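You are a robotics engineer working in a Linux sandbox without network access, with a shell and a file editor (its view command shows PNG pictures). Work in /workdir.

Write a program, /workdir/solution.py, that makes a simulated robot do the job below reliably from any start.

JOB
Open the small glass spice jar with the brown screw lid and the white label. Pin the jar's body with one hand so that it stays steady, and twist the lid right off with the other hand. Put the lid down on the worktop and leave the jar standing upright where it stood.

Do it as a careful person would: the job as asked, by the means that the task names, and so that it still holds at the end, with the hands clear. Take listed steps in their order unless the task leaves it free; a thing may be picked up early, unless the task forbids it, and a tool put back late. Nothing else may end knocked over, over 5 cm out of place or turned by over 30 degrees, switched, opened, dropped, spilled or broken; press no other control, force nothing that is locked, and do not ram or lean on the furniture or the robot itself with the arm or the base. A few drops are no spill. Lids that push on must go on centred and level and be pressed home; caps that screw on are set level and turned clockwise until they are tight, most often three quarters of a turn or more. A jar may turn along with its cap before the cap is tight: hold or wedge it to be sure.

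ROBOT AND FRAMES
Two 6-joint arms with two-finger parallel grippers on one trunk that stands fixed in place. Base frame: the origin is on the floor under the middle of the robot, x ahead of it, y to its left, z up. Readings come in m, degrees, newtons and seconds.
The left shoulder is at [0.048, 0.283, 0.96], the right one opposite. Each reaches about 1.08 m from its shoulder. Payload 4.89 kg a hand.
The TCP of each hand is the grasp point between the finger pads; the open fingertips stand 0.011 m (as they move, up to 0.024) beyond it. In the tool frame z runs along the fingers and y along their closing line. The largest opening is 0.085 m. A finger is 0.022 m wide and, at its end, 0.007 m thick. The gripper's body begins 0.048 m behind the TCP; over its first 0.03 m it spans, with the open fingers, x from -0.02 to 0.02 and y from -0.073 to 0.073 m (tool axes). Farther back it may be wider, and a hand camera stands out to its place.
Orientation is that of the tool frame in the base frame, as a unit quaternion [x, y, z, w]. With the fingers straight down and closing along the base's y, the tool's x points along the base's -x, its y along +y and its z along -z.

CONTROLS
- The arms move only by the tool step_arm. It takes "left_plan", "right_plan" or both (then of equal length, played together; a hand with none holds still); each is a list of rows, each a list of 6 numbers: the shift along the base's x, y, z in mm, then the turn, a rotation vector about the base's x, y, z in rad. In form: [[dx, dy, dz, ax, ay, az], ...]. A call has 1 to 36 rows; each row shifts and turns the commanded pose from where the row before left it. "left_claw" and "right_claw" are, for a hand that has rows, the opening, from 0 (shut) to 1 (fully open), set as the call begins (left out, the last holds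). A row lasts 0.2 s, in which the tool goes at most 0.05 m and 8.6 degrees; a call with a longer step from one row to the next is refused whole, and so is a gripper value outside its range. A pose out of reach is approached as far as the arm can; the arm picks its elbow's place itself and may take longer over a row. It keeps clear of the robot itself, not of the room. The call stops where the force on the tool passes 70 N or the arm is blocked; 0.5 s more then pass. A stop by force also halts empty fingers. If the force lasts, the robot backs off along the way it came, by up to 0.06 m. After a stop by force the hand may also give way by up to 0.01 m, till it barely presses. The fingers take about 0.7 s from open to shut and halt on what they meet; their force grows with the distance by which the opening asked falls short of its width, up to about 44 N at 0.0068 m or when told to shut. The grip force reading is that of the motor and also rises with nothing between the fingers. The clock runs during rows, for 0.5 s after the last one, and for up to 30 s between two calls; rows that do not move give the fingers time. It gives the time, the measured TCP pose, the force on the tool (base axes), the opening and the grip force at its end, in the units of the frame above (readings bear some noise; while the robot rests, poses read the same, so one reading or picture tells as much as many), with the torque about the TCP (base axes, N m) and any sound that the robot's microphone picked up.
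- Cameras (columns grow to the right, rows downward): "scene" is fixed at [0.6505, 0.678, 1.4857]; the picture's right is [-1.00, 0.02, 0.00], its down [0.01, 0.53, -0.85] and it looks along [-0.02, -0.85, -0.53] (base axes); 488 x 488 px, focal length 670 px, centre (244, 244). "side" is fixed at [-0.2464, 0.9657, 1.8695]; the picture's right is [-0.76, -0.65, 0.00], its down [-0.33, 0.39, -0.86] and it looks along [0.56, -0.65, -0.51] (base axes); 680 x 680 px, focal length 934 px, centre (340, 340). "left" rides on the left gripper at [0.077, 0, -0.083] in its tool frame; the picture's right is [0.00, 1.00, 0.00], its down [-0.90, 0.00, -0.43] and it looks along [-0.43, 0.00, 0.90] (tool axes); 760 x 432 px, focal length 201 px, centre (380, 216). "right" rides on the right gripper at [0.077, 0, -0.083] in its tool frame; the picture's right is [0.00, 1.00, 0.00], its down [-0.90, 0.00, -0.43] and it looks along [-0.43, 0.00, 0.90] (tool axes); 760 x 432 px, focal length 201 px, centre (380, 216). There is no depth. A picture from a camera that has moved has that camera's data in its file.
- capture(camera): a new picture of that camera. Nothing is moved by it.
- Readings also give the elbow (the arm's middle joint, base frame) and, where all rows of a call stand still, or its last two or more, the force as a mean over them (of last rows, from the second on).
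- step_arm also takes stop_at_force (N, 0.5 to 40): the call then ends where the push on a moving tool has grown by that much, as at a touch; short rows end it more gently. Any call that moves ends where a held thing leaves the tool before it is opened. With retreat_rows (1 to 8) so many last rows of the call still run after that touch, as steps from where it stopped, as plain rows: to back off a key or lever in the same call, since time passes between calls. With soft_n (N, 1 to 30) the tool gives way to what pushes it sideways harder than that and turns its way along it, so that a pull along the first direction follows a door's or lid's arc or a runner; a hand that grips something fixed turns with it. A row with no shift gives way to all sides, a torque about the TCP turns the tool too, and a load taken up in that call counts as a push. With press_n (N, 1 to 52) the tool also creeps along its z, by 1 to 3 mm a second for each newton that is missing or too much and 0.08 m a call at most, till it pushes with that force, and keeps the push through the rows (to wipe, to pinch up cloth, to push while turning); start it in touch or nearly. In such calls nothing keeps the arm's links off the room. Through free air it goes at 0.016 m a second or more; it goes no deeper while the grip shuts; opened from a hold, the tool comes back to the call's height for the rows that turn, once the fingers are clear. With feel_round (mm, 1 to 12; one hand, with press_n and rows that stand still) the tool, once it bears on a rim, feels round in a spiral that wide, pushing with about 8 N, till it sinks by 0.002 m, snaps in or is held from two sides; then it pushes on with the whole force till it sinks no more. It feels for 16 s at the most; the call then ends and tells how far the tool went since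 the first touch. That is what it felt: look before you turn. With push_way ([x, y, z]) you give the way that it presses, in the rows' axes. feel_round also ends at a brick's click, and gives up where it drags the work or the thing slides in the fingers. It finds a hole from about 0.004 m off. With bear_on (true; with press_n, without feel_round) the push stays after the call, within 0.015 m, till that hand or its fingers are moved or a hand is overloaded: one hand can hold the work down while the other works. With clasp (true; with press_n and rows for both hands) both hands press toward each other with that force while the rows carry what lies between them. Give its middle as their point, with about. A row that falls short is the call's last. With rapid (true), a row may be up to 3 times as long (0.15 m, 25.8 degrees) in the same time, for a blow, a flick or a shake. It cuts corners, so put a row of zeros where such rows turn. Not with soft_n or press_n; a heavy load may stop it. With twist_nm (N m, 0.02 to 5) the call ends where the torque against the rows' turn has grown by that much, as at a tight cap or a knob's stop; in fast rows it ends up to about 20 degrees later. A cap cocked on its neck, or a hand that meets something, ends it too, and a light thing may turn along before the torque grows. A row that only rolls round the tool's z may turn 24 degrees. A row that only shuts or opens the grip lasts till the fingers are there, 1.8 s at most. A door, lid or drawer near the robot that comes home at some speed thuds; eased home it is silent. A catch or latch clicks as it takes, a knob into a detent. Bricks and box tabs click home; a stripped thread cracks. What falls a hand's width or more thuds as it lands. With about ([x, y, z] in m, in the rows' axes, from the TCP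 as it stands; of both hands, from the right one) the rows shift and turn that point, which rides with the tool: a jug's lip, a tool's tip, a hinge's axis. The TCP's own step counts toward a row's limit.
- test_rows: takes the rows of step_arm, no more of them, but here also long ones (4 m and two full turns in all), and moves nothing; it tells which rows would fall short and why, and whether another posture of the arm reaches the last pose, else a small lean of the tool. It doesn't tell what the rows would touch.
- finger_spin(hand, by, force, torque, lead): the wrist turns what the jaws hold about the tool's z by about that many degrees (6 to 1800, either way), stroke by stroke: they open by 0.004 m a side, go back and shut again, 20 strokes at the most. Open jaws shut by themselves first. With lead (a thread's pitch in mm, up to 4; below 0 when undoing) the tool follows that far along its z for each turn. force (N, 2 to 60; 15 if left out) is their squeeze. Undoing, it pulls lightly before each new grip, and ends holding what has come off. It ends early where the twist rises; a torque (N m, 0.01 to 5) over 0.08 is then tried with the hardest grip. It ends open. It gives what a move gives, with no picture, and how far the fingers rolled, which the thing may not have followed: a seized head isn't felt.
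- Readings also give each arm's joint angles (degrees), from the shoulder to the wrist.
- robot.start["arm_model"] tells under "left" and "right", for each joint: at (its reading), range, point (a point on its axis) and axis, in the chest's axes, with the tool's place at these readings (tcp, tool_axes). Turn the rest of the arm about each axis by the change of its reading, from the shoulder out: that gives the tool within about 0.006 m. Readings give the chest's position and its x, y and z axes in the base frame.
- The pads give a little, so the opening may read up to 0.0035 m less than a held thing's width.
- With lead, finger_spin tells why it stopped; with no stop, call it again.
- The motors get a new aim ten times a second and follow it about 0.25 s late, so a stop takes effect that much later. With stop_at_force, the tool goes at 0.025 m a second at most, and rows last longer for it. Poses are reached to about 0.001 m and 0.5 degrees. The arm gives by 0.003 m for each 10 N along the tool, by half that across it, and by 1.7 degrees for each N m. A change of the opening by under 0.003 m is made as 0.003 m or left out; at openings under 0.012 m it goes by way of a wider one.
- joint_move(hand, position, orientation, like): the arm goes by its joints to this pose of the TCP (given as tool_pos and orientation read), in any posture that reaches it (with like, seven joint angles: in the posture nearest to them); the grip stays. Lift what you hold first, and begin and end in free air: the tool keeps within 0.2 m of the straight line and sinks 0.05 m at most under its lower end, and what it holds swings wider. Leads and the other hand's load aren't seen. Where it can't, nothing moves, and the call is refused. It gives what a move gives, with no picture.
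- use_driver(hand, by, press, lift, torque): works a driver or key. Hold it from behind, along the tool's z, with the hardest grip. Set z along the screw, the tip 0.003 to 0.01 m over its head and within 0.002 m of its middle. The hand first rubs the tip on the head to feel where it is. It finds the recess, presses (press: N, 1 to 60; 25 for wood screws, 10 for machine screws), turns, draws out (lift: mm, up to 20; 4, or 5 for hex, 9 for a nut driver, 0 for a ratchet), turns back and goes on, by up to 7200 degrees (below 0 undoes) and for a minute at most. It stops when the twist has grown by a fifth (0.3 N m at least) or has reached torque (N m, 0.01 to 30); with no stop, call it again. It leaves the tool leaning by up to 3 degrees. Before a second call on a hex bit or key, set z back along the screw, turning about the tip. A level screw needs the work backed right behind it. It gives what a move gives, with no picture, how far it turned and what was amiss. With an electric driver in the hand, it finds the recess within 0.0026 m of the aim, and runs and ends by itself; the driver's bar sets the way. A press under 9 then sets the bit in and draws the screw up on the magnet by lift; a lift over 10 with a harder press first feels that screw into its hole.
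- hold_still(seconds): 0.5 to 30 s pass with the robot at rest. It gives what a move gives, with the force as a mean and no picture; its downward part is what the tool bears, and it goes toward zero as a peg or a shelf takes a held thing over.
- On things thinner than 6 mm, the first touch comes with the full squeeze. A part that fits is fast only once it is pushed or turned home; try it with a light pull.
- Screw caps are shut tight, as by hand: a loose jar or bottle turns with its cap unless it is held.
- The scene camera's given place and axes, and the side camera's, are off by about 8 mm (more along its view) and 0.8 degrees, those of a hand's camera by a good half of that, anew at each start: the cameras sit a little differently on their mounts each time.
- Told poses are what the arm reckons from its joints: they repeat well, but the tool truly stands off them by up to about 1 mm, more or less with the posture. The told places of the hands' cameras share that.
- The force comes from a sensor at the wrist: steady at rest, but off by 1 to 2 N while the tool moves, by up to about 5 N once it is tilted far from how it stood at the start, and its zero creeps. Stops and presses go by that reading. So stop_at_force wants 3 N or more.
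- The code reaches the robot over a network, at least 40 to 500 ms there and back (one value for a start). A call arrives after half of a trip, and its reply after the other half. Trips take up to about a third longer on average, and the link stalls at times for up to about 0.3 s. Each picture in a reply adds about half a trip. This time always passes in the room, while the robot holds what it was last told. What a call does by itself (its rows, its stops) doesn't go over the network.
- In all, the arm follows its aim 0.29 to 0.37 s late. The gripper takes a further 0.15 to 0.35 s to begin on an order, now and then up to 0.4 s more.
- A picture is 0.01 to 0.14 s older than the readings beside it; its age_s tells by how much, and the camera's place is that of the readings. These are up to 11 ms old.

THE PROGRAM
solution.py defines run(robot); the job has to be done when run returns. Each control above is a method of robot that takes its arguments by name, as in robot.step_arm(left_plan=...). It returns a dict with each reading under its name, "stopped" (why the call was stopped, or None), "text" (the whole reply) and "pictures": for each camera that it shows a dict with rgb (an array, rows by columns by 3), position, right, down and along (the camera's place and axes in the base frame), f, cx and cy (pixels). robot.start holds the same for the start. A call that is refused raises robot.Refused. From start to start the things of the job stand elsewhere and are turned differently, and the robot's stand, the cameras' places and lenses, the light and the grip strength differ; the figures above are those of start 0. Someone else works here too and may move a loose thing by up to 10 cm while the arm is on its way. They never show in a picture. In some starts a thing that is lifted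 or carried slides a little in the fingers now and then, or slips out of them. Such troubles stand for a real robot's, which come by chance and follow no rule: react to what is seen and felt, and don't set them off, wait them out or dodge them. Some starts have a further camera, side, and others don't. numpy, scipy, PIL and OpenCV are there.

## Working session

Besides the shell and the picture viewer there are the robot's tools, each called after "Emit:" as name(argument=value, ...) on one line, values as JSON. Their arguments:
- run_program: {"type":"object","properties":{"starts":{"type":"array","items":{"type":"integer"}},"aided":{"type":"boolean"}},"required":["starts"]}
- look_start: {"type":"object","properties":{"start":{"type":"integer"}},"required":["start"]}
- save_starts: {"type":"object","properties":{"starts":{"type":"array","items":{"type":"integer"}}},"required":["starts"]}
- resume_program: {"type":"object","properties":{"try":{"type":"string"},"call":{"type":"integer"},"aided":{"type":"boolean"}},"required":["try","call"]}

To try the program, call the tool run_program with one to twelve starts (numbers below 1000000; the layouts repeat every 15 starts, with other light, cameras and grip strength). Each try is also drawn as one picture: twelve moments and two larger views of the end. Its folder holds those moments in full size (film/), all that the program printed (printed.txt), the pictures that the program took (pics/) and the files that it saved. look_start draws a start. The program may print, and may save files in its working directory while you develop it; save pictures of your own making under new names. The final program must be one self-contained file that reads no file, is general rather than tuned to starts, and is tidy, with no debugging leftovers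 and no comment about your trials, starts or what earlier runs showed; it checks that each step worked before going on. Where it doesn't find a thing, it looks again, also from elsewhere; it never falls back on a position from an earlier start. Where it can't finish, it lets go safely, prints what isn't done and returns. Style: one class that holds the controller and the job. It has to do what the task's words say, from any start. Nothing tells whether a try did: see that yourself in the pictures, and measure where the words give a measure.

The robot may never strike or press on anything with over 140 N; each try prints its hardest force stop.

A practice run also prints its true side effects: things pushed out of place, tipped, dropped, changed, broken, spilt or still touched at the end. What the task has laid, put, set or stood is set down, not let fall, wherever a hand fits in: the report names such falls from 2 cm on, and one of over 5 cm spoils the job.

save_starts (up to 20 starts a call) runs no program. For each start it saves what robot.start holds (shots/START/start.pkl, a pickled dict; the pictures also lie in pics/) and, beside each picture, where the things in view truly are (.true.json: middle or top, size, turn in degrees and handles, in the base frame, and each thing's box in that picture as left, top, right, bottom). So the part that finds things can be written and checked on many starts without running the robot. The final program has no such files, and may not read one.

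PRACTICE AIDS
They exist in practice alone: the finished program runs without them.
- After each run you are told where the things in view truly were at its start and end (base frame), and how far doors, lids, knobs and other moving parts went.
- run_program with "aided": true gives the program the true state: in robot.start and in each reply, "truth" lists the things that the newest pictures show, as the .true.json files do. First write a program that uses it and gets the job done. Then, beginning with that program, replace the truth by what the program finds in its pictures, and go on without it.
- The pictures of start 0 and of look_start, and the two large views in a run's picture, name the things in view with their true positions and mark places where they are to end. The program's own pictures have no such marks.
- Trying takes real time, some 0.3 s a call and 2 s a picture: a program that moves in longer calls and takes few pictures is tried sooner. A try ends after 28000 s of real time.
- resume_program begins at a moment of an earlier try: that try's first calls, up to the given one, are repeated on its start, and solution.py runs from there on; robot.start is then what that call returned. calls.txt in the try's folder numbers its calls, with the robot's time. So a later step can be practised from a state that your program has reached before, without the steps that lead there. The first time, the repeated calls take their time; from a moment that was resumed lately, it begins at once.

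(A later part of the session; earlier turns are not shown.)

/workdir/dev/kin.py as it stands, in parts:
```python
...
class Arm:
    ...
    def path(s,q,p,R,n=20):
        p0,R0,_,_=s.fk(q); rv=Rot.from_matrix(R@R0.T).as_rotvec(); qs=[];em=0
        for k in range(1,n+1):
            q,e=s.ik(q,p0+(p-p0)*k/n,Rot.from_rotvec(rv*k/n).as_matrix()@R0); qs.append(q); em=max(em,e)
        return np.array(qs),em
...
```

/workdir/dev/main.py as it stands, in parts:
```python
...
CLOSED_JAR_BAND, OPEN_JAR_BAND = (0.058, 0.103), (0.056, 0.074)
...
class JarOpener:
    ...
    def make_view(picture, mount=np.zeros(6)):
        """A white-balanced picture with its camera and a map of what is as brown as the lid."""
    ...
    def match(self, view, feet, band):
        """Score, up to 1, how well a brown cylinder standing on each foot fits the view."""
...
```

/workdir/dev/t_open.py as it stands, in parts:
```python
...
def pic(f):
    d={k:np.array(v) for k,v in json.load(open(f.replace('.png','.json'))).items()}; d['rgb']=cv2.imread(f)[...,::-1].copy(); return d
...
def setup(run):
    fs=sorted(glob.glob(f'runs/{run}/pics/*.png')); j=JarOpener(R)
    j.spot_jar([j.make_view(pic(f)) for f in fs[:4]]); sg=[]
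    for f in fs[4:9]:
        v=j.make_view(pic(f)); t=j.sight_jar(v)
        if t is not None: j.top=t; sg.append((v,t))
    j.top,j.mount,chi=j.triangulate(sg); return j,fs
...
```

```bash
cd /workdir && cat > dev/t_s2.py <<'EOF'
import sys; sys.path.insert(0,'dev')
from t_open import *
worst={}
for run in sorted(glob.glob('runs/015_*')):
    j,fs=setup(run[5:]); top0=j.top.copy()
    for i in (10,12,13):
        v=j.make_view(pic(fs[i]),j.mount)
        for r in (0.008,0.010,0.012,0.02,0.05):
            for a in np.radians(np.arange(0,360,30)):
                m=j.match(v,j.foot+r*np.array([np.cos(a),np.sin(a),0]),CLOSED_JAR_BAND)
                worst[r]=max(worst.get(r,0),float(m))
print(worst)
EOF
python3 dev/t_s2.py; cp dev/main.py solution.py; python3 -m pyflakes solution.py 2>&1 | head; awk 'length>100' solution.py | wc -l
```

```text
{0.008: 0.8659780025482178, 0.01: 0.766586184501648, 0.012: 0.7235663533210754, 0.02: 0.7236974835395813, 0.05: 0.3477780520915985}
python3.13: No module named pyflakes
0
```

Emit:
run_program(starts=[20010,21001,22007,23013,24004,25010,26016,27007,28013,29019,30010,31016])

```text
start 20010: the program ran to its end; ended at 132 s after 74 calls; force stops 0; side effects: none; picture: runs/016_start20010/film.png
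truly, at the start (base frame, m): spice jar middle [0.798, 0.097, 0.96], turned -123.0 degrees; lid middle [0.798, 0.097, 1.004], turned -123.0 degrees
truly, at the end (base frame, m): spice jar middle [0.798, 0.097, 0.96], turned -123.0 degrees; lid middle [0.799, 0.218, 0.919], turned -171.0 degrees; spoon rest middle [0.986, -0.035, 0.917], turned -89.0 degrees; wooden spoon middle [0.987, -0.045, 0.922], turned -89.0 degrees
truly, parts that move: left pan cupboard door turns from 0 (shut) to 108 (open) degrees: 0 at the start, 0 to 0 on the way, 0 at the end
Done: the lid lies on the worktop and the open jar stands in its place.

start 21001: the program ran to its end; ended at 124 s after 75 calls; force stops 0; side effects: none; picture: runs/016_start21001/film.png
truly, at the start (base frame, m): spice jar middle [0.712, 0.123, 0.96], turned 141.0 degrees; lid middle [0.712, 0.123, 1.004], turned 141.0 degrees
truly, at the end (base frame, m): spice jar middle [0.711, 0.124, 0.96], turned 142.0 degrees; lid middle [0.712, 0.243, 0.919], turned 91.0 degrees; spoon rest middle [0.887, 0.015, 0.917], turned -89.0 degrees; wooden spoon middle [0.887, 0.005, 0.922], turned -89.0 degrees
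truly, parts that move: left pan cupboard door turns from 0 (shut) to 108 (open) degrees: 0 at the start, 0 to 0 on the way, 0 at the end
Done: the lid lies on the worktop and the open jar stands in its place.

start 22007: the program ran to its end; ended at 127 s after 74 calls; force stops 0; side effects: none; picture: runs/016_start22007/film.png
truly, at the start (base frame, m): spice jar middle [0.679, 0.09, 0.96], turned -118.0 degrees; lid middle [0.679, 0.09, 1.004], turned -117.0 degrees
truly, at the end (base frame, m): spice jar middle [0.679, 0.09, 0.96], turned -117.0 degrees; lid middle [0.692, 0.207, 0.919], turned -173.0 degrees; spoon rest middle [0.937, 0.015, 0.917], turned -89.0 degrees; wooden spoon middle [0.937, 0.005, 0.922], turned -89.0 degrees
truly, parts that move: left pan cupboard door turns from 0 (shut) to 108 (open) degrees: 0 at the start, 0 to 0 on the way, 0 at the end
Done: the lid lies on the worktop and the open jar stands in its place.

start 23013: the program ran to its end; ended at 131 s after 73 calls; force stops 0; side effects: none; picture: runs/016_start23013/film.png
truly, at the start (base frame, m): spice jar middle [0.625, 0.029, 0.96], turned -11.0 degrees; lid middle [0.625, 0.029, 1.004], turned -11.0 degrees; spoon rest middle [0.887, 0.015, 0.917], turned -89.0 degrees
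truly, at the end (base frame, m): spice jar middle [0.625, 0.029, 0.96], turned -11.0 degrees; lid middle [0.638, 0.147, 0.919], turned -68.0 degrees; spoon rest middle [0.887, 0.015, 0.917], turned -89.0 degrees; wooden spoon middle [0.887, 0.005, 0.922], turned -89.0 degrees
truly, parts that move: left pan cupboard door turns from 0 (shut) to 108 (open) degrees: 0 at the start, 0 to 0 on the way, 0 at the end
Done: the lid lies on the worktop and the open jar stands in its place.

start 24004: the program ran to its end; ended at 129 s after 73 calls; force stops 0; side effects: none; picture: runs/016_start24004/film.png
truly, at the start (base frame, m): spice jar middle [0.617, -0.048, 0.96], turned 173.0 degrees; lid middle [0.617, -0.048, 1.004], turned 173.0 degrees; ramekin middle [0.93, -0.325, 0.939], turned -90.0 degrees; wooden spoon middle [0.886, -0.095, 0.922], turned -89.0 degrees; spoon rest middle [0.886, -0.085, 0.917], turned -89.0 degrees
truly, at the end (base frame, m): spice jar middle [0.617, -0.048, 0.96], turned 174.0 degrees; lid middle [0.636, -0.162, 0.919], turned 52.0 degrees; wooden spoon middle [0.886, -0.095, 0.922], turned -89.0 degrees; spoon rest middle [0.886, -0.085, 0.917], turned -89.0 degrees
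truly, parts that move: right pan cupboard door turns from 0 (shut) to 108 (open) degrees: 0 at the start, 0 to 0 on the way, 0 at the end
Done: the lid lies on the worktop and the open jar stands in its place.

start 25010: the program ran to its end; ended at 129 s after 74 calls; force stops 0; side effects: none; picture: runs/016_start25010/film.png
truly, at the start (base frame, m): spice jar middle [0.777, 0.076, 0.96], turned 152.0 degrees; lid middle [0.777, 0.076, 1.004], turned 152.0 degrees; cheese bowl middle [0.95, 0.36, 0.946], turned -90.0 degrees
truly, at the end (base frame, m): spice jar middle [0.778, 0.075, 0.96], turned 153.0 degrees; lid middle [0.779, 0.195, 0.919], turned 102.0 degrees; spoon rest middle [0.886, -0.085, 0.917], turned -89.0 degrees; wooden spoon middle [0.886, -0.095, 0.922], turned -89.0 degrees; cheese bowl middle [0.95, 0.36, 0.946], turned -90.0 degrees; mixing bowl middle [1.111, 0.08, 0.966], turned -90.0 degrees
Done: the lid lies on the worktop and the open jar stands in its place.

start 26016: the program ran to its end; ended at 126 s after 74 calls; force stops 0; side effects: none; picture: runs/016_start26016/film.png
truly, at the start (base frame, m): spice jar middle [0.703, 0.025, 0.96], turned -139.0 degrees; lid middle [0.703, 0.025, 1.004], turned -139.0 degrees
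truly, at the end (base frame, m): spice jar middle [0.703, 0.025, 0.96], turned -139.0 degrees; lid middle [0.703, 0.146, 0.919], turned 171.0 degrees; spoon rest middle [0.936, -0.035, 0.917], turned -89.0 degrees; wooden spoon middle [0.937, -0.045, 0.922], turned -89.0 degrees
truly, parts that move: left pan cupboard door turns from 0 (shut) to 108 (open) degrees: 0 at the start, 0 to 0 on the way, 0 at the end
Done: the lid lies on the worktop and the open jar stands in its place.

start 27007: the program ran to its end; ended at 135 s after 75 calls; force stops 0; side effects: none; picture: runs/016_start27007/film.png
truly, at the start (base frame, m): spice jar middle [0.707, 0.084, 0.96], turned -101.0 degrees; lid middle [0.707, 0.084, 1.004], turned -101.0 degrees
truly, at the end (base frame, m): spice jar middle [0.708, 0.083, 0.96], turned -102.0 degrees; lid middle [0.708, 0.203, 0.919], turned -147.0 degrees; spoon rest middle [0.937, -0.035, 0.917], turned -89.0 degrees; wooden spoon middle [0.937, -0.045, 0.922], turned -89.0 degrees
truly, parts that move: left pan cupboard door turns from 0 (shut) to 108 (open) degrees: 0 at the start, 0 to 0 on the way, 0 at the end
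Done: the lid lies on the worktop and the open jar stands in its place.

start 28013: the program ran to its end; ended at 154 s after 74 calls; force stops 0; side effects: none; picture: runs/016_start28013/film.png
truly, at the start (base frame, m): spice jar middle [0.669, 0.063, 0.96], turned 85.0 degrees; lid middle [0.669, 0.063, 1.004], turned 85.0 degrees
truly, at the end (base frame, m): spice jar middle [0.669, 0.062, 0.96], turned 85.0 degrees; lid middle [0.669, 0.183, 0.919], turned 34.0 degrees; spoon rest middle [0.887, 0.015, 0.917], turned -89.0 degrees; wooden spoon middle [0.887, 0.005, 0.922], turned -89.0 degrees
truly, parts that move: left pan cupboard door turns from 0 (shut) to 108 (open) degrees: 0 at the start, 0 to 0 on the way, 0 at the end
Done: the lid lies on the worktop and the open jar stands in its place.

start 29019: the program ran to its end; ended at 141 s after 74 calls; force stops 0; side effects: none; picture: runs/016_start29019/film.png
truly, at the start (base frame, m): spice jar middle [0.714, 0.015, 0.96], turned -100.0 degrees; lid middle [0.714, 0.015, 1.004], turned -100.0 degrees
truly, at the end (base frame, m): spice jar middle [0.714, 0.015, 0.96], turned -99.0 degrees; lid middle [0.715, 0.136, 0.919], turned -149.0 degrees; spoon rest middle [0.887, -0.085, 0.917], turned -89.0 degrees; wooden spoon middle [0.887, -0.095, 0.922], turned -89.0 degrees
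truly, parts that move: left pan cupboard door turns from 0 (shut) to 108 (open) degrees: 0 at the start, 0 to 0 on the way, 0 at the end
Done: the lid lies on the worktop and the open jar stands in its place.

start 30010: the program ran to its end; ended at 130 s after 75 calls; force stops 0; side effects: none; picture: runs/016_start30010/film.png
truly, at the start (base frame, m): spice jar middle [0.82, 0.07, 0.96], turned 173.0 degrees; lid middle [0.82, 0.07, 1.004], turned 173.0 degrees
truly, at the end (base frame, m): spice jar middle [0.82, 0.07, 0.96], turned 174.0 degrees; lid middle [0.819, 0.19, 0.919], turned 123.0 degrees; spoon rest middle [0.936, -0.035, 0.917], turned -89.0 degrees; wooden spoon middle [0.937, -0.045, 0.922], turned -89.0 degrees; cheese bowl middle [1.0, 0.41, 0.946], turned -90.0 degrees; mixing bowl middle [1.161, 0.13, 0.966], turned -90.0 degrees
Done: the lid lies on the worktop and the open jar stands in its place.

start 31016: the program ran to its end; ended at 134 s after 74 calls; force stops 0; side effects: none; picture: runs/016_start31016/film.png
truly, at the start (base frame, m): spice jar middle [0.713, 0.035, 0.96], turned 131.0 degrees; lid middle [0.713, 0.035, 1.004], turned 131.0 degrees
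truly, at the end (base frame, m): spice jar middle [0.713, 0.035, 0.96], turned 130.0 degrees; lid middle [0.735, 0.149, 0.919], turned 71.0 degrees; spoon rest middle [0.987, 0.015, 0.917], turned -89.0 degrees; wooden spoon middle [0.987, 0.005, 0.922], turned -89.0 degrees
truly, parts that move: left pan cupboard door turns from 0 (shut) to 108 (open) degrees: 0 at the start, 0 to 0 on the way, 0 at the end
Done: the lid lies on the worktop and the open jar stands in its place.
```

View /workdir/runs/016_start30010/film.png

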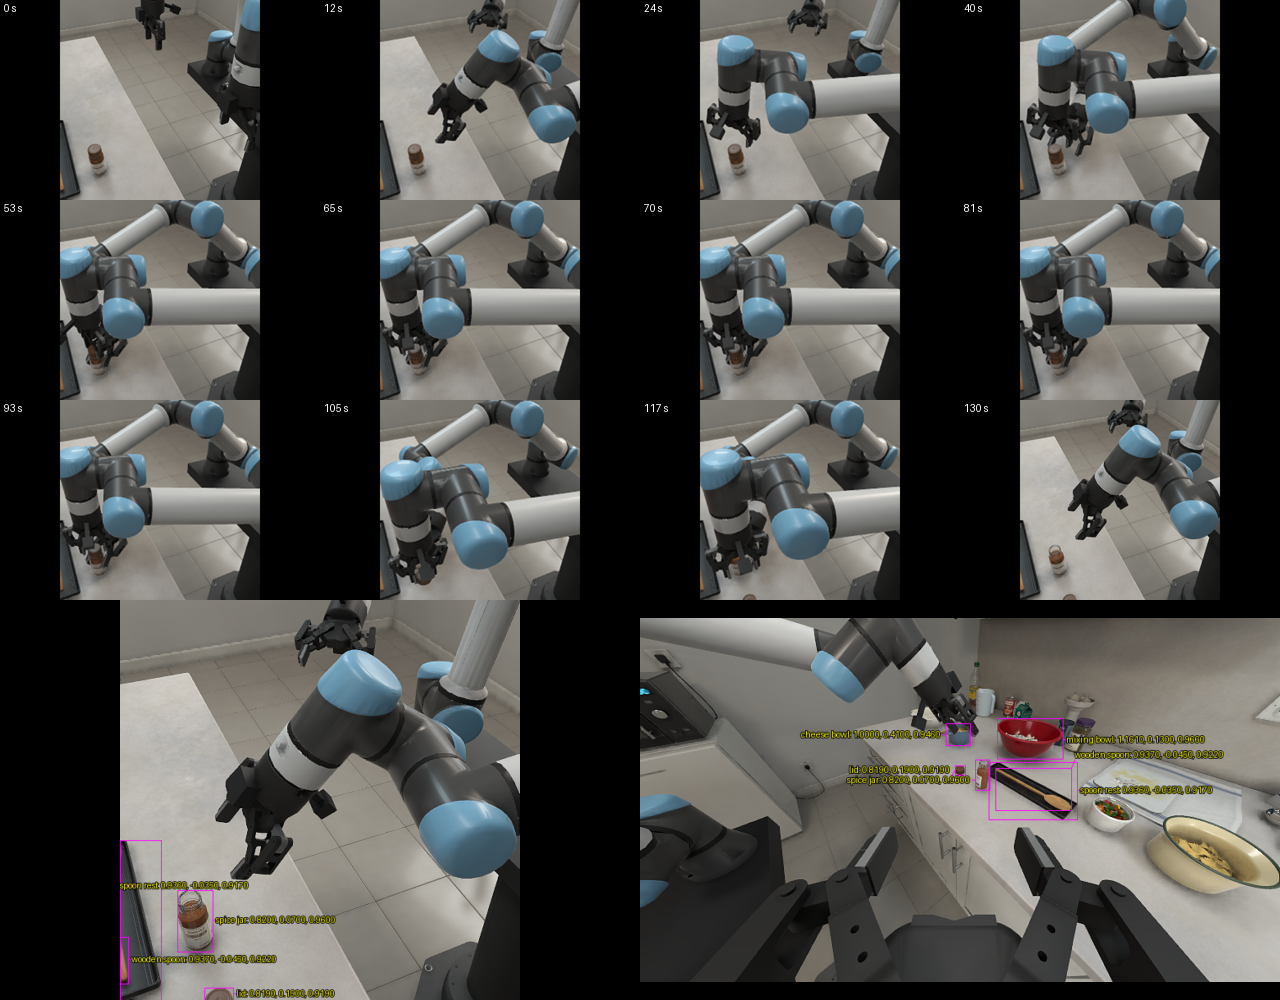

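View /workdir/runs/016_start24004/film.png

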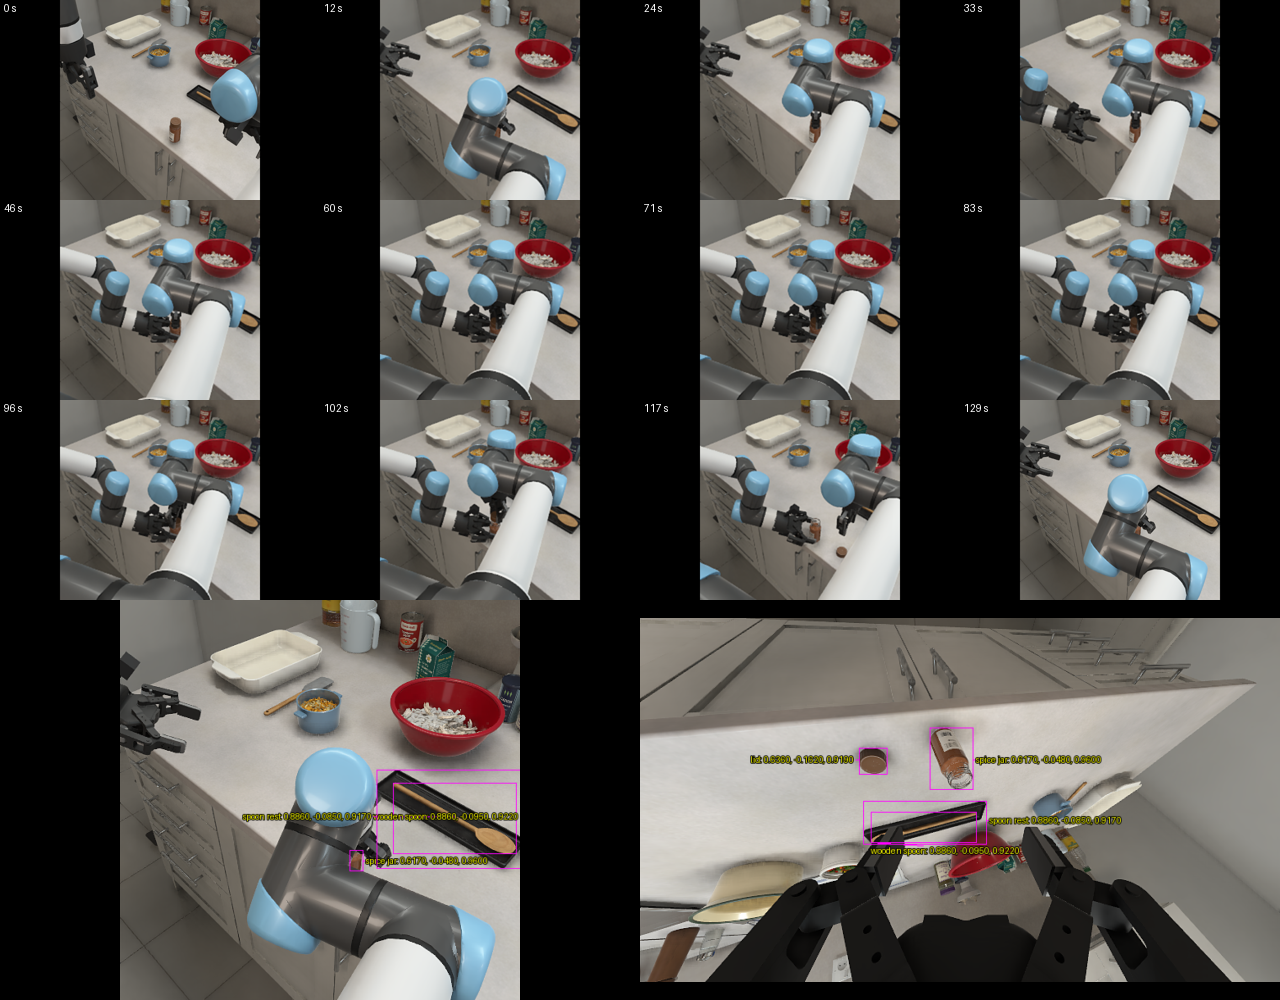

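Emit:
run_program(starts=[450012,450028,450044,777777,612343,983519,350914,164329,548201,871265,239008,705536])

```text
start 450012: the program ran to its end; ended at 125 s after 73 calls; force stops 0; side effects: none; picture: runs/017_start450012/film.png
truly, at the start (base frame, m): spice jar middle [0.734, 0.018, 0.96], turned 72.0 degrees; lid middle [0.734, 0.018, 1.004], turned 72.0 degrees
truly, at the end (base frame, m): spice jar middle [0.734, 0.018, 0.96], turned 71.0 degrees; lid middle [0.744, 0.134, 0.919], turned 17.0 degrees; spoon rest middle [0.986, -0.035, 0.917], turned -89.0 degrees; wooden spoon middle [0.987, -0.045, 0.922], turned -89.0 degrees
truly, parts that move: left pan cupboard door turns from 0 (shut) to 108 (open) degrees: 0 at the start, 0 to 0 on the way, 0 at the end
Done: the lid lies on the worktop and the open jar stands in its place.

start 450028: the program ran to its end; ended at 122 s after 74 calls; force stops 0; side effects: none; picture: runs/017_start450028/film.png
truly, at the start (base frame, m): spice jar middle [0.737, 0.091, 0.96], turned 54.0 degrees; lid middle [0.737, 0.091, 1.004], turned 54.0 degrees
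truly, at the end (base frame, m): spice jar middle [0.737, 0.091, 0.96], turned 54.0 degrees; lid middle [0.739, 0.211, 0.919], turned 3.0 degrees; spoon rest middle [0.937, -0.035, 0.917], turned -89.0 degrees; wooden spoon middle [0.937, -0.045, 0.922], turned -89.0 degrees
truly, parts that move: left pan cupboard door turns from 0 (shut) to 108 (open) degrees: 0 at the start, 0 to 0 on the way, 0 at the end
Done: the lid lies on the worktop and the open jar stands in its place.

start 450044: the program ran to its end; ended at 148 s after 74 calls; force stops 0; side effects: none; picture: runs/017_start450044/film.png
truly, at the start (base frame, m): spice jar middle [0.835, 0.104, 0.96], turned 45.0 degrees; lid middle [0.835, 0.104, 1.004], turned 45.0 degrees
truly, at the end (base frame, m): spice jar middle [0.836, 0.103, 0.96], turned 44.0 degrees; lid middle [0.829, 0.227, 0.919], turned -4.0 degrees; spoon rest middle [0.937, 0.015, 0.917], turned -89.0 degrees; wooden spoon middle [0.937, 0.005, 0.922], turned -89.0 degrees; mixing bowl middle [1.161, 0.18, 0.966], turned -90.0 degrees; cheese bowl middle [1.0, 0.46, 0.946], turned -90.0 degrees
Done: the lid lies on the worktop and the open jar stands in its place.

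start 777777: the program ran to its end; ended at 128 s after 73 calls; force stops 0; side effects: none; picture: runs/017_start777777/film.png
truly, at the start (base frame, m): spice jar middle [0.734, 0.018, 0.96], turned 72.0 degrees; lid middle [0.734, 0.018, 1.004], turned 72.0 degrees
truly, at the end (base frame, m): spice jar middle [0.734, 0.018, 0.96], turned 71.0 degrees; lid middle [0.741, 0.136, 0.919], turned 17.0 degrees; spoon rest middle [0.986, -0.035, 0.917], turned -89.0 degrees; wooden spoon middle [0.987, -0.045, 0.922], turned -89.0 degrees
truly, parts that move: left pan cupboard door turns from 0 (shut) to 108 (open) degrees: 0 at the start, 0 to 0 on the way, 0 at the end
Done: the lid lies on the worktop and the open jar stands in its place.

start 612343: the program ran to its end; ended at 127 s after 74 calls; force stops 0; side effects: none; picture: runs/017_start612343/film.png
truly, at the start (base frame, m): spice jar middle [0.737, 0.091, 0.96], turned 54.0 degrees; lid middle [0.737, 0.091, 1.004], turned 54.0 degrees
truly, at the end (base frame, m): spice jar middle [0.738, 0.09, 0.96], turned 54.0 degrees; lid middle [0.738, 0.21, 0.919], turned 4.0 degrees; spoon rest middle [0.937, -0.035, 0.917], turned -89.0 degrees; wooden spoon middle [0.937, -0.045, 0.922], turned -89.0 degrees
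truly, parts that move: left pan cupboard door turns from 0 (shut) to 108 (open) degrees: 0 at the start, 0 to 0 on the way, 0 at the end
Done: the lid lies on the worktop and the open jar stands in its place.

start 983519: the program ran to its end; ended at 124 s after 73 calls; force stops 0; side effects: none; picture: runs/017_start983519/film.png
truly, at the start (base frame, m): spice jar middle [0.835, 0.104, 0.96], turned 45.0 degrees
truly, at the end (base frame, m): spice jar middle [0.835, 0.104, 0.96], turned 45.0 degrees; lid middle [0.806, 0.216, 0.919], turned 8.0 degrees; spoon rest middle [0.937, 0.015, 0.917], turned -89.0 degrees; wooden spoon middle [0.937, 0.005, 0.922], turned -89.0 degrees; mixing bowl middle [1.161, 0.18, 0.966], turned -90.0 degrees; cheese bowl middle [1.0, 0.46, 0.946], turned -90.0 degrees
Done: the lid lies on the worktop and the open jar stands in its place.

start 350914: the program ran to its end; ended at 130 s after 73 calls; force stops 0; side effects: none; picture: runs/017_start350914/film.png
truly, at the start (base frame, m): spice jar middle [0.617, -0.048, 0.96], turned 173.0 degrees; lid middle [0.617, -0.048, 1.004], turned 173.0 degrees
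truly, at the end (base frame, m): spice jar middle [0.617, -0.047, 0.96], turned 174.0 degrees; lid middle [0.631, -0.164, 0.919], turned 49.0 degrees; wooden spoon middle [0.887, -0.095, 0.922], turned -89.0 degrees; spoon rest middle [0.887, -0.085, 0.917], turned -89.0 degrees
truly, parts that move: right pan cupboard door turns from 0 (shut) to 108 (open) degrees: 0 at the start, 0 to 0 on the way, 0 at the end
Done: the lid lies on the worktop and the open jar stands in its place.

start 164329: the program ran to its end; ended at 118 s after 74 calls; force stops 0; side effects: none; picture: runs/017_start164329/film.png
truly, at the start (base frame, m): spice jar middle [0.617, -0.048, 0.96], turned 173.0 degrees; lid middle [0.617, -0.048, 1.004], turned 173.0 degrees
truly, at the end (base frame, m): spice jar middle [0.617, -0.049, 0.96], turned 174.0 degrees; lid middle [0.629, -0.159, 0.919], turned 52.0 degrees; wooden spoon middle [0.886, -0.095, 0.922], turned -89.0 degrees; spoon rest middle [0.886, -0.085, 0.917], turned -89.0 degrees
truly, parts that move: right pan cupboard door turns from 0 (shut) to 108 (open) degrees: 0 at the start, 0 to 0 on the way, 0 at the end
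Done: the lid lies on the worktop and the open jar stands in its place.

start 548201: the program ran to its end; ended at 122 s after 74 calls; force stops 0; side effects: none; picture: runs/017_start548201/film.png
truly, at the start (base frame, m): spice jar middle [0.713, 0.035, 0.96], turned 131.0 degrees; lid middle [0.713, 0.035, 1.004], turned 131.0 degrees
truly, at the end (base frame, m): spice jar middle [0.713, 0.034, 0.96], turned 129.0 degrees; lid middle [0.736, 0.148, 0.919], turned 69.0 degrees; spoon rest middle [0.987, 0.015, 0.917], turned -89.0 degrees; wooden spoon middle [0.987, 0.005, 0.922], turned -89.0 degrees
truly, parts that move: left pan cupboard door turns from 0 (shut) to 108 (open) degrees: 0 at the start, 0 to 0 on the way, 0 at the end
Done: the lid lies on the worktop and the open jar stands in its place.

start 871265: the program ran to its end; ended at 150 s after 77 calls; force stops 0; side effects: none; picture: runs/017_start871265/film.png
truly, at the start (base frame, m): spice jar middle [0.777, 0.076, 0.96], turned 152.0 degrees; lid middle [0.777, 0.076, 1.004], turned 152.0 degrees
truly, at the end (base frame, m): spice jar middle [0.778, 0.075, 0.96], turned 153.0 degrees; lid middle [0.778, 0.197, 0.919], turned 102.0 degrees; spoon rest middle [0.886, -0.085, 0.917], turned -89.0 degrees; wooden spoon middle [0.886, -0.095, 0.922], turned -89.0 degrees; cheese bowl middle [0.95, 0.36, 0.946], turned -90.0 degrees; mixing bowl middle [1.111, 0.08, 0.966], turned -90.0 degrees
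Done: the lid lies on the worktop and the open jar stands in its place.

start 239008: the program ran to its end; ended at 134 s after 74 calls; force stops 0; side effects: none; picture: runs/017_start239008/film.png
truly, at the start (base frame, m): spice jar middle [0.737, 0.091, 0.96], turned 54.0 degrees; lid middle [0.737, 0.091, 1.004], turned 54.0 degrees
truly, at the end (base frame, m): spice jar middle [0.736, 0.091, 0.96], turned 54.0 degrees; lid middle [0.736, 0.212, 0.919], turned 4.0 degrees; spoon rest middle [0.937, -0.035, 0.917], turned -89.0 degrees; wooden spoon middle [0.937, -0.045, 0.922], turned -89.0 degrees
truly, parts that move: left pan cupboard door turns from 0 (shut) to 108 (open) degrees: 0 at the start, 0 to 0 on the way, 0 at the end
Done: the lid lies on the worktop and the open jar stands in its place.

start 705536: the program ran to its end; ended at 132 s after 73 calls; force stops 0; side effects: none; picture: runs/017_start705536/film.png
truly, at the start (base frame, m): spice jar middle [0.713, 0.035, 0.96], turned 131.0 degrees; lid middle [0.713, 0.035, 1.004], turned 131.0 degrees
truly, at the end (base frame, m): spice jar middle [0.712, 0.035, 0.96], turned 130.0 degrees; lid middle [0.736, 0.15, 0.919], turned 73.0 degrees; spoon rest middle [0.987, 0.015, 0.917], turned -89.0 degrees; wooden spoon middle [0.987, 0.005, 0.922], turned -89.0 degrees
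truly, parts that move: left pan cupboard door turns from 0 (shut) to 108 (open) degrees: 0 at the start, 0 to 0 on the way, 0 at the end
Done: the lid lies on the worktop and the open jar stands in its place.
```

```bash
cd /workdir && cut -c1-170 runs/017_start871265/calls.txt | sed -n 28,80p; cmp dev/main.py solution.py && echo same; grep -nE "open\(|pickle|truth|imwrite|TODO|print\(" solution.py
```

```text
28 57.6 s step_arm
29 60.1 s step_arm
30 61.9 s step_arm
31 63.3 s step_arm
32 65.1 s step_arm
33 66.3 s step_arm
34 68.5 s step_arm
35 70.2 s step_arm
36 71.4 s step_arm
37 73.0 s step_arm
38 74.8 s step_arm
39 77.2 s step_arm
40 78.6 s step_arm
41 80.8 s step_arm
42 82.5 s step_arm
43 83.7 s step_arm
44 85.3 s step_arm
45 87.1 s step_arm
46 89.5 s step_arm
47 90.9 s step_arm
48 93.0 s step_arm
49 94.8 s step_arm
50 96.0 s step_arm
51 97.6 s step_arm
52 99.4 s step_arm
53 101.1 s step_arm
54 102.5 s step_arm
55 104.7 s step_arm
56 106.5 s step_arm
57 107.7 s step_arm
58 109.2 s step_arm
59 111.0 s step_arm
60 113.2 s step_arm
61 115.4 s step_arm
62 117.2 s step_arm
63 119.8 s step_arm
64 122.0 s step_arm
65 123.9 s step_arm
66 128.3 s step_arm
67 130.1 s step_arm
68 132.3 s step_arm
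69 133.6 s step_arm
70 135.6 s step_arm
71 137.4 s step_arm
72 139.4 s step_arm
73 142.6 s step_arm
74 146.3 s step_arm
75 146.7 s capture
76 149.1 s step_arm
77 149.4 s capture
same
680:            print("Done: the lid lies on the worktop and the open jar stands in its place.")
682:            print(f"Stopped, as {trouble}. Not done: {', '.join(STEPS[self.steps_done:])}.")
687:                print(f"The hands could not be cleared, as {further_trouble}.")
```

View /workdir/runs/017_start871265/film.png

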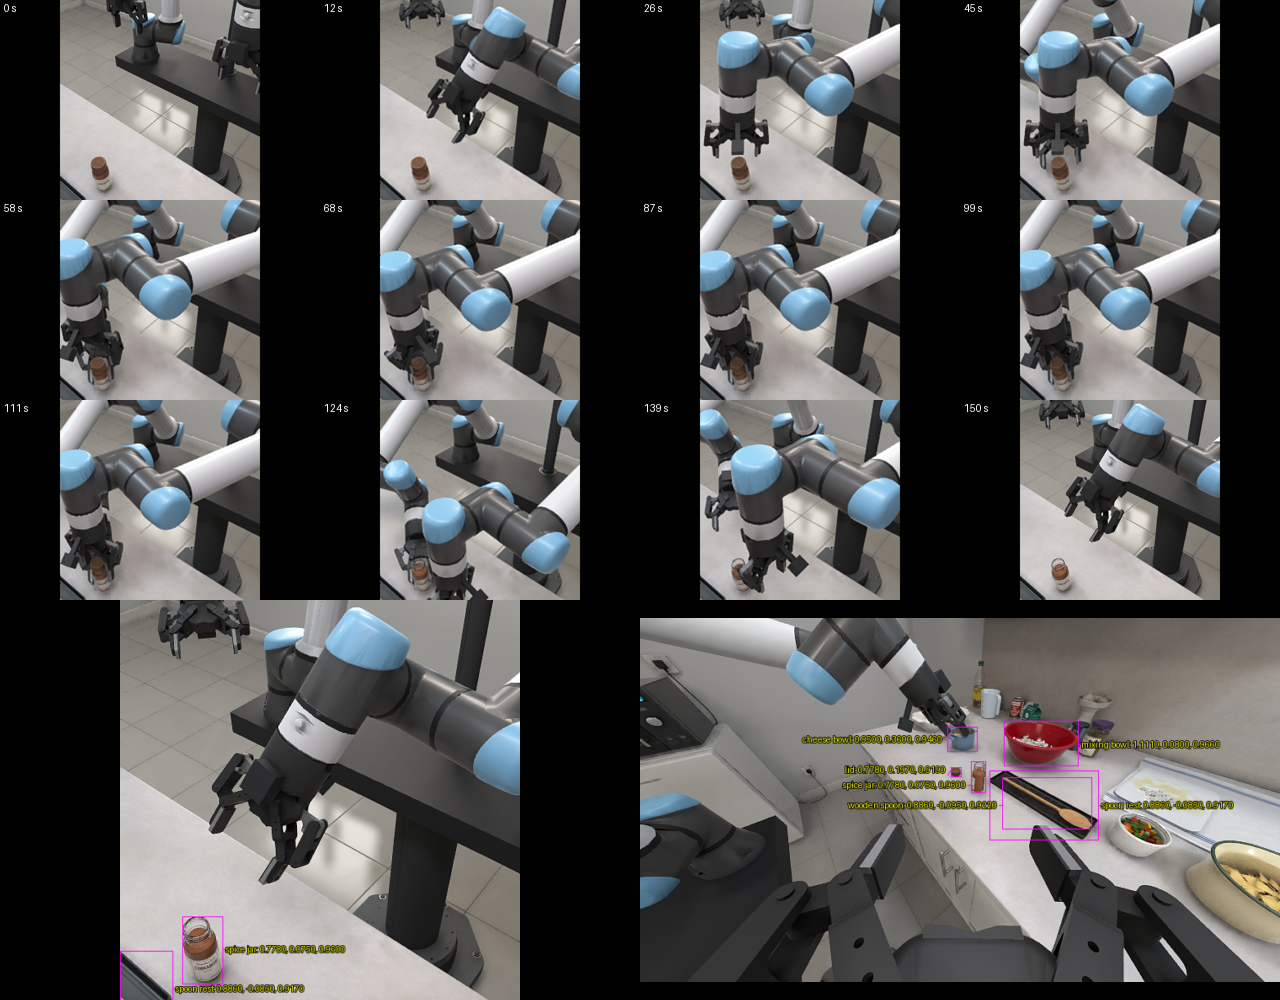

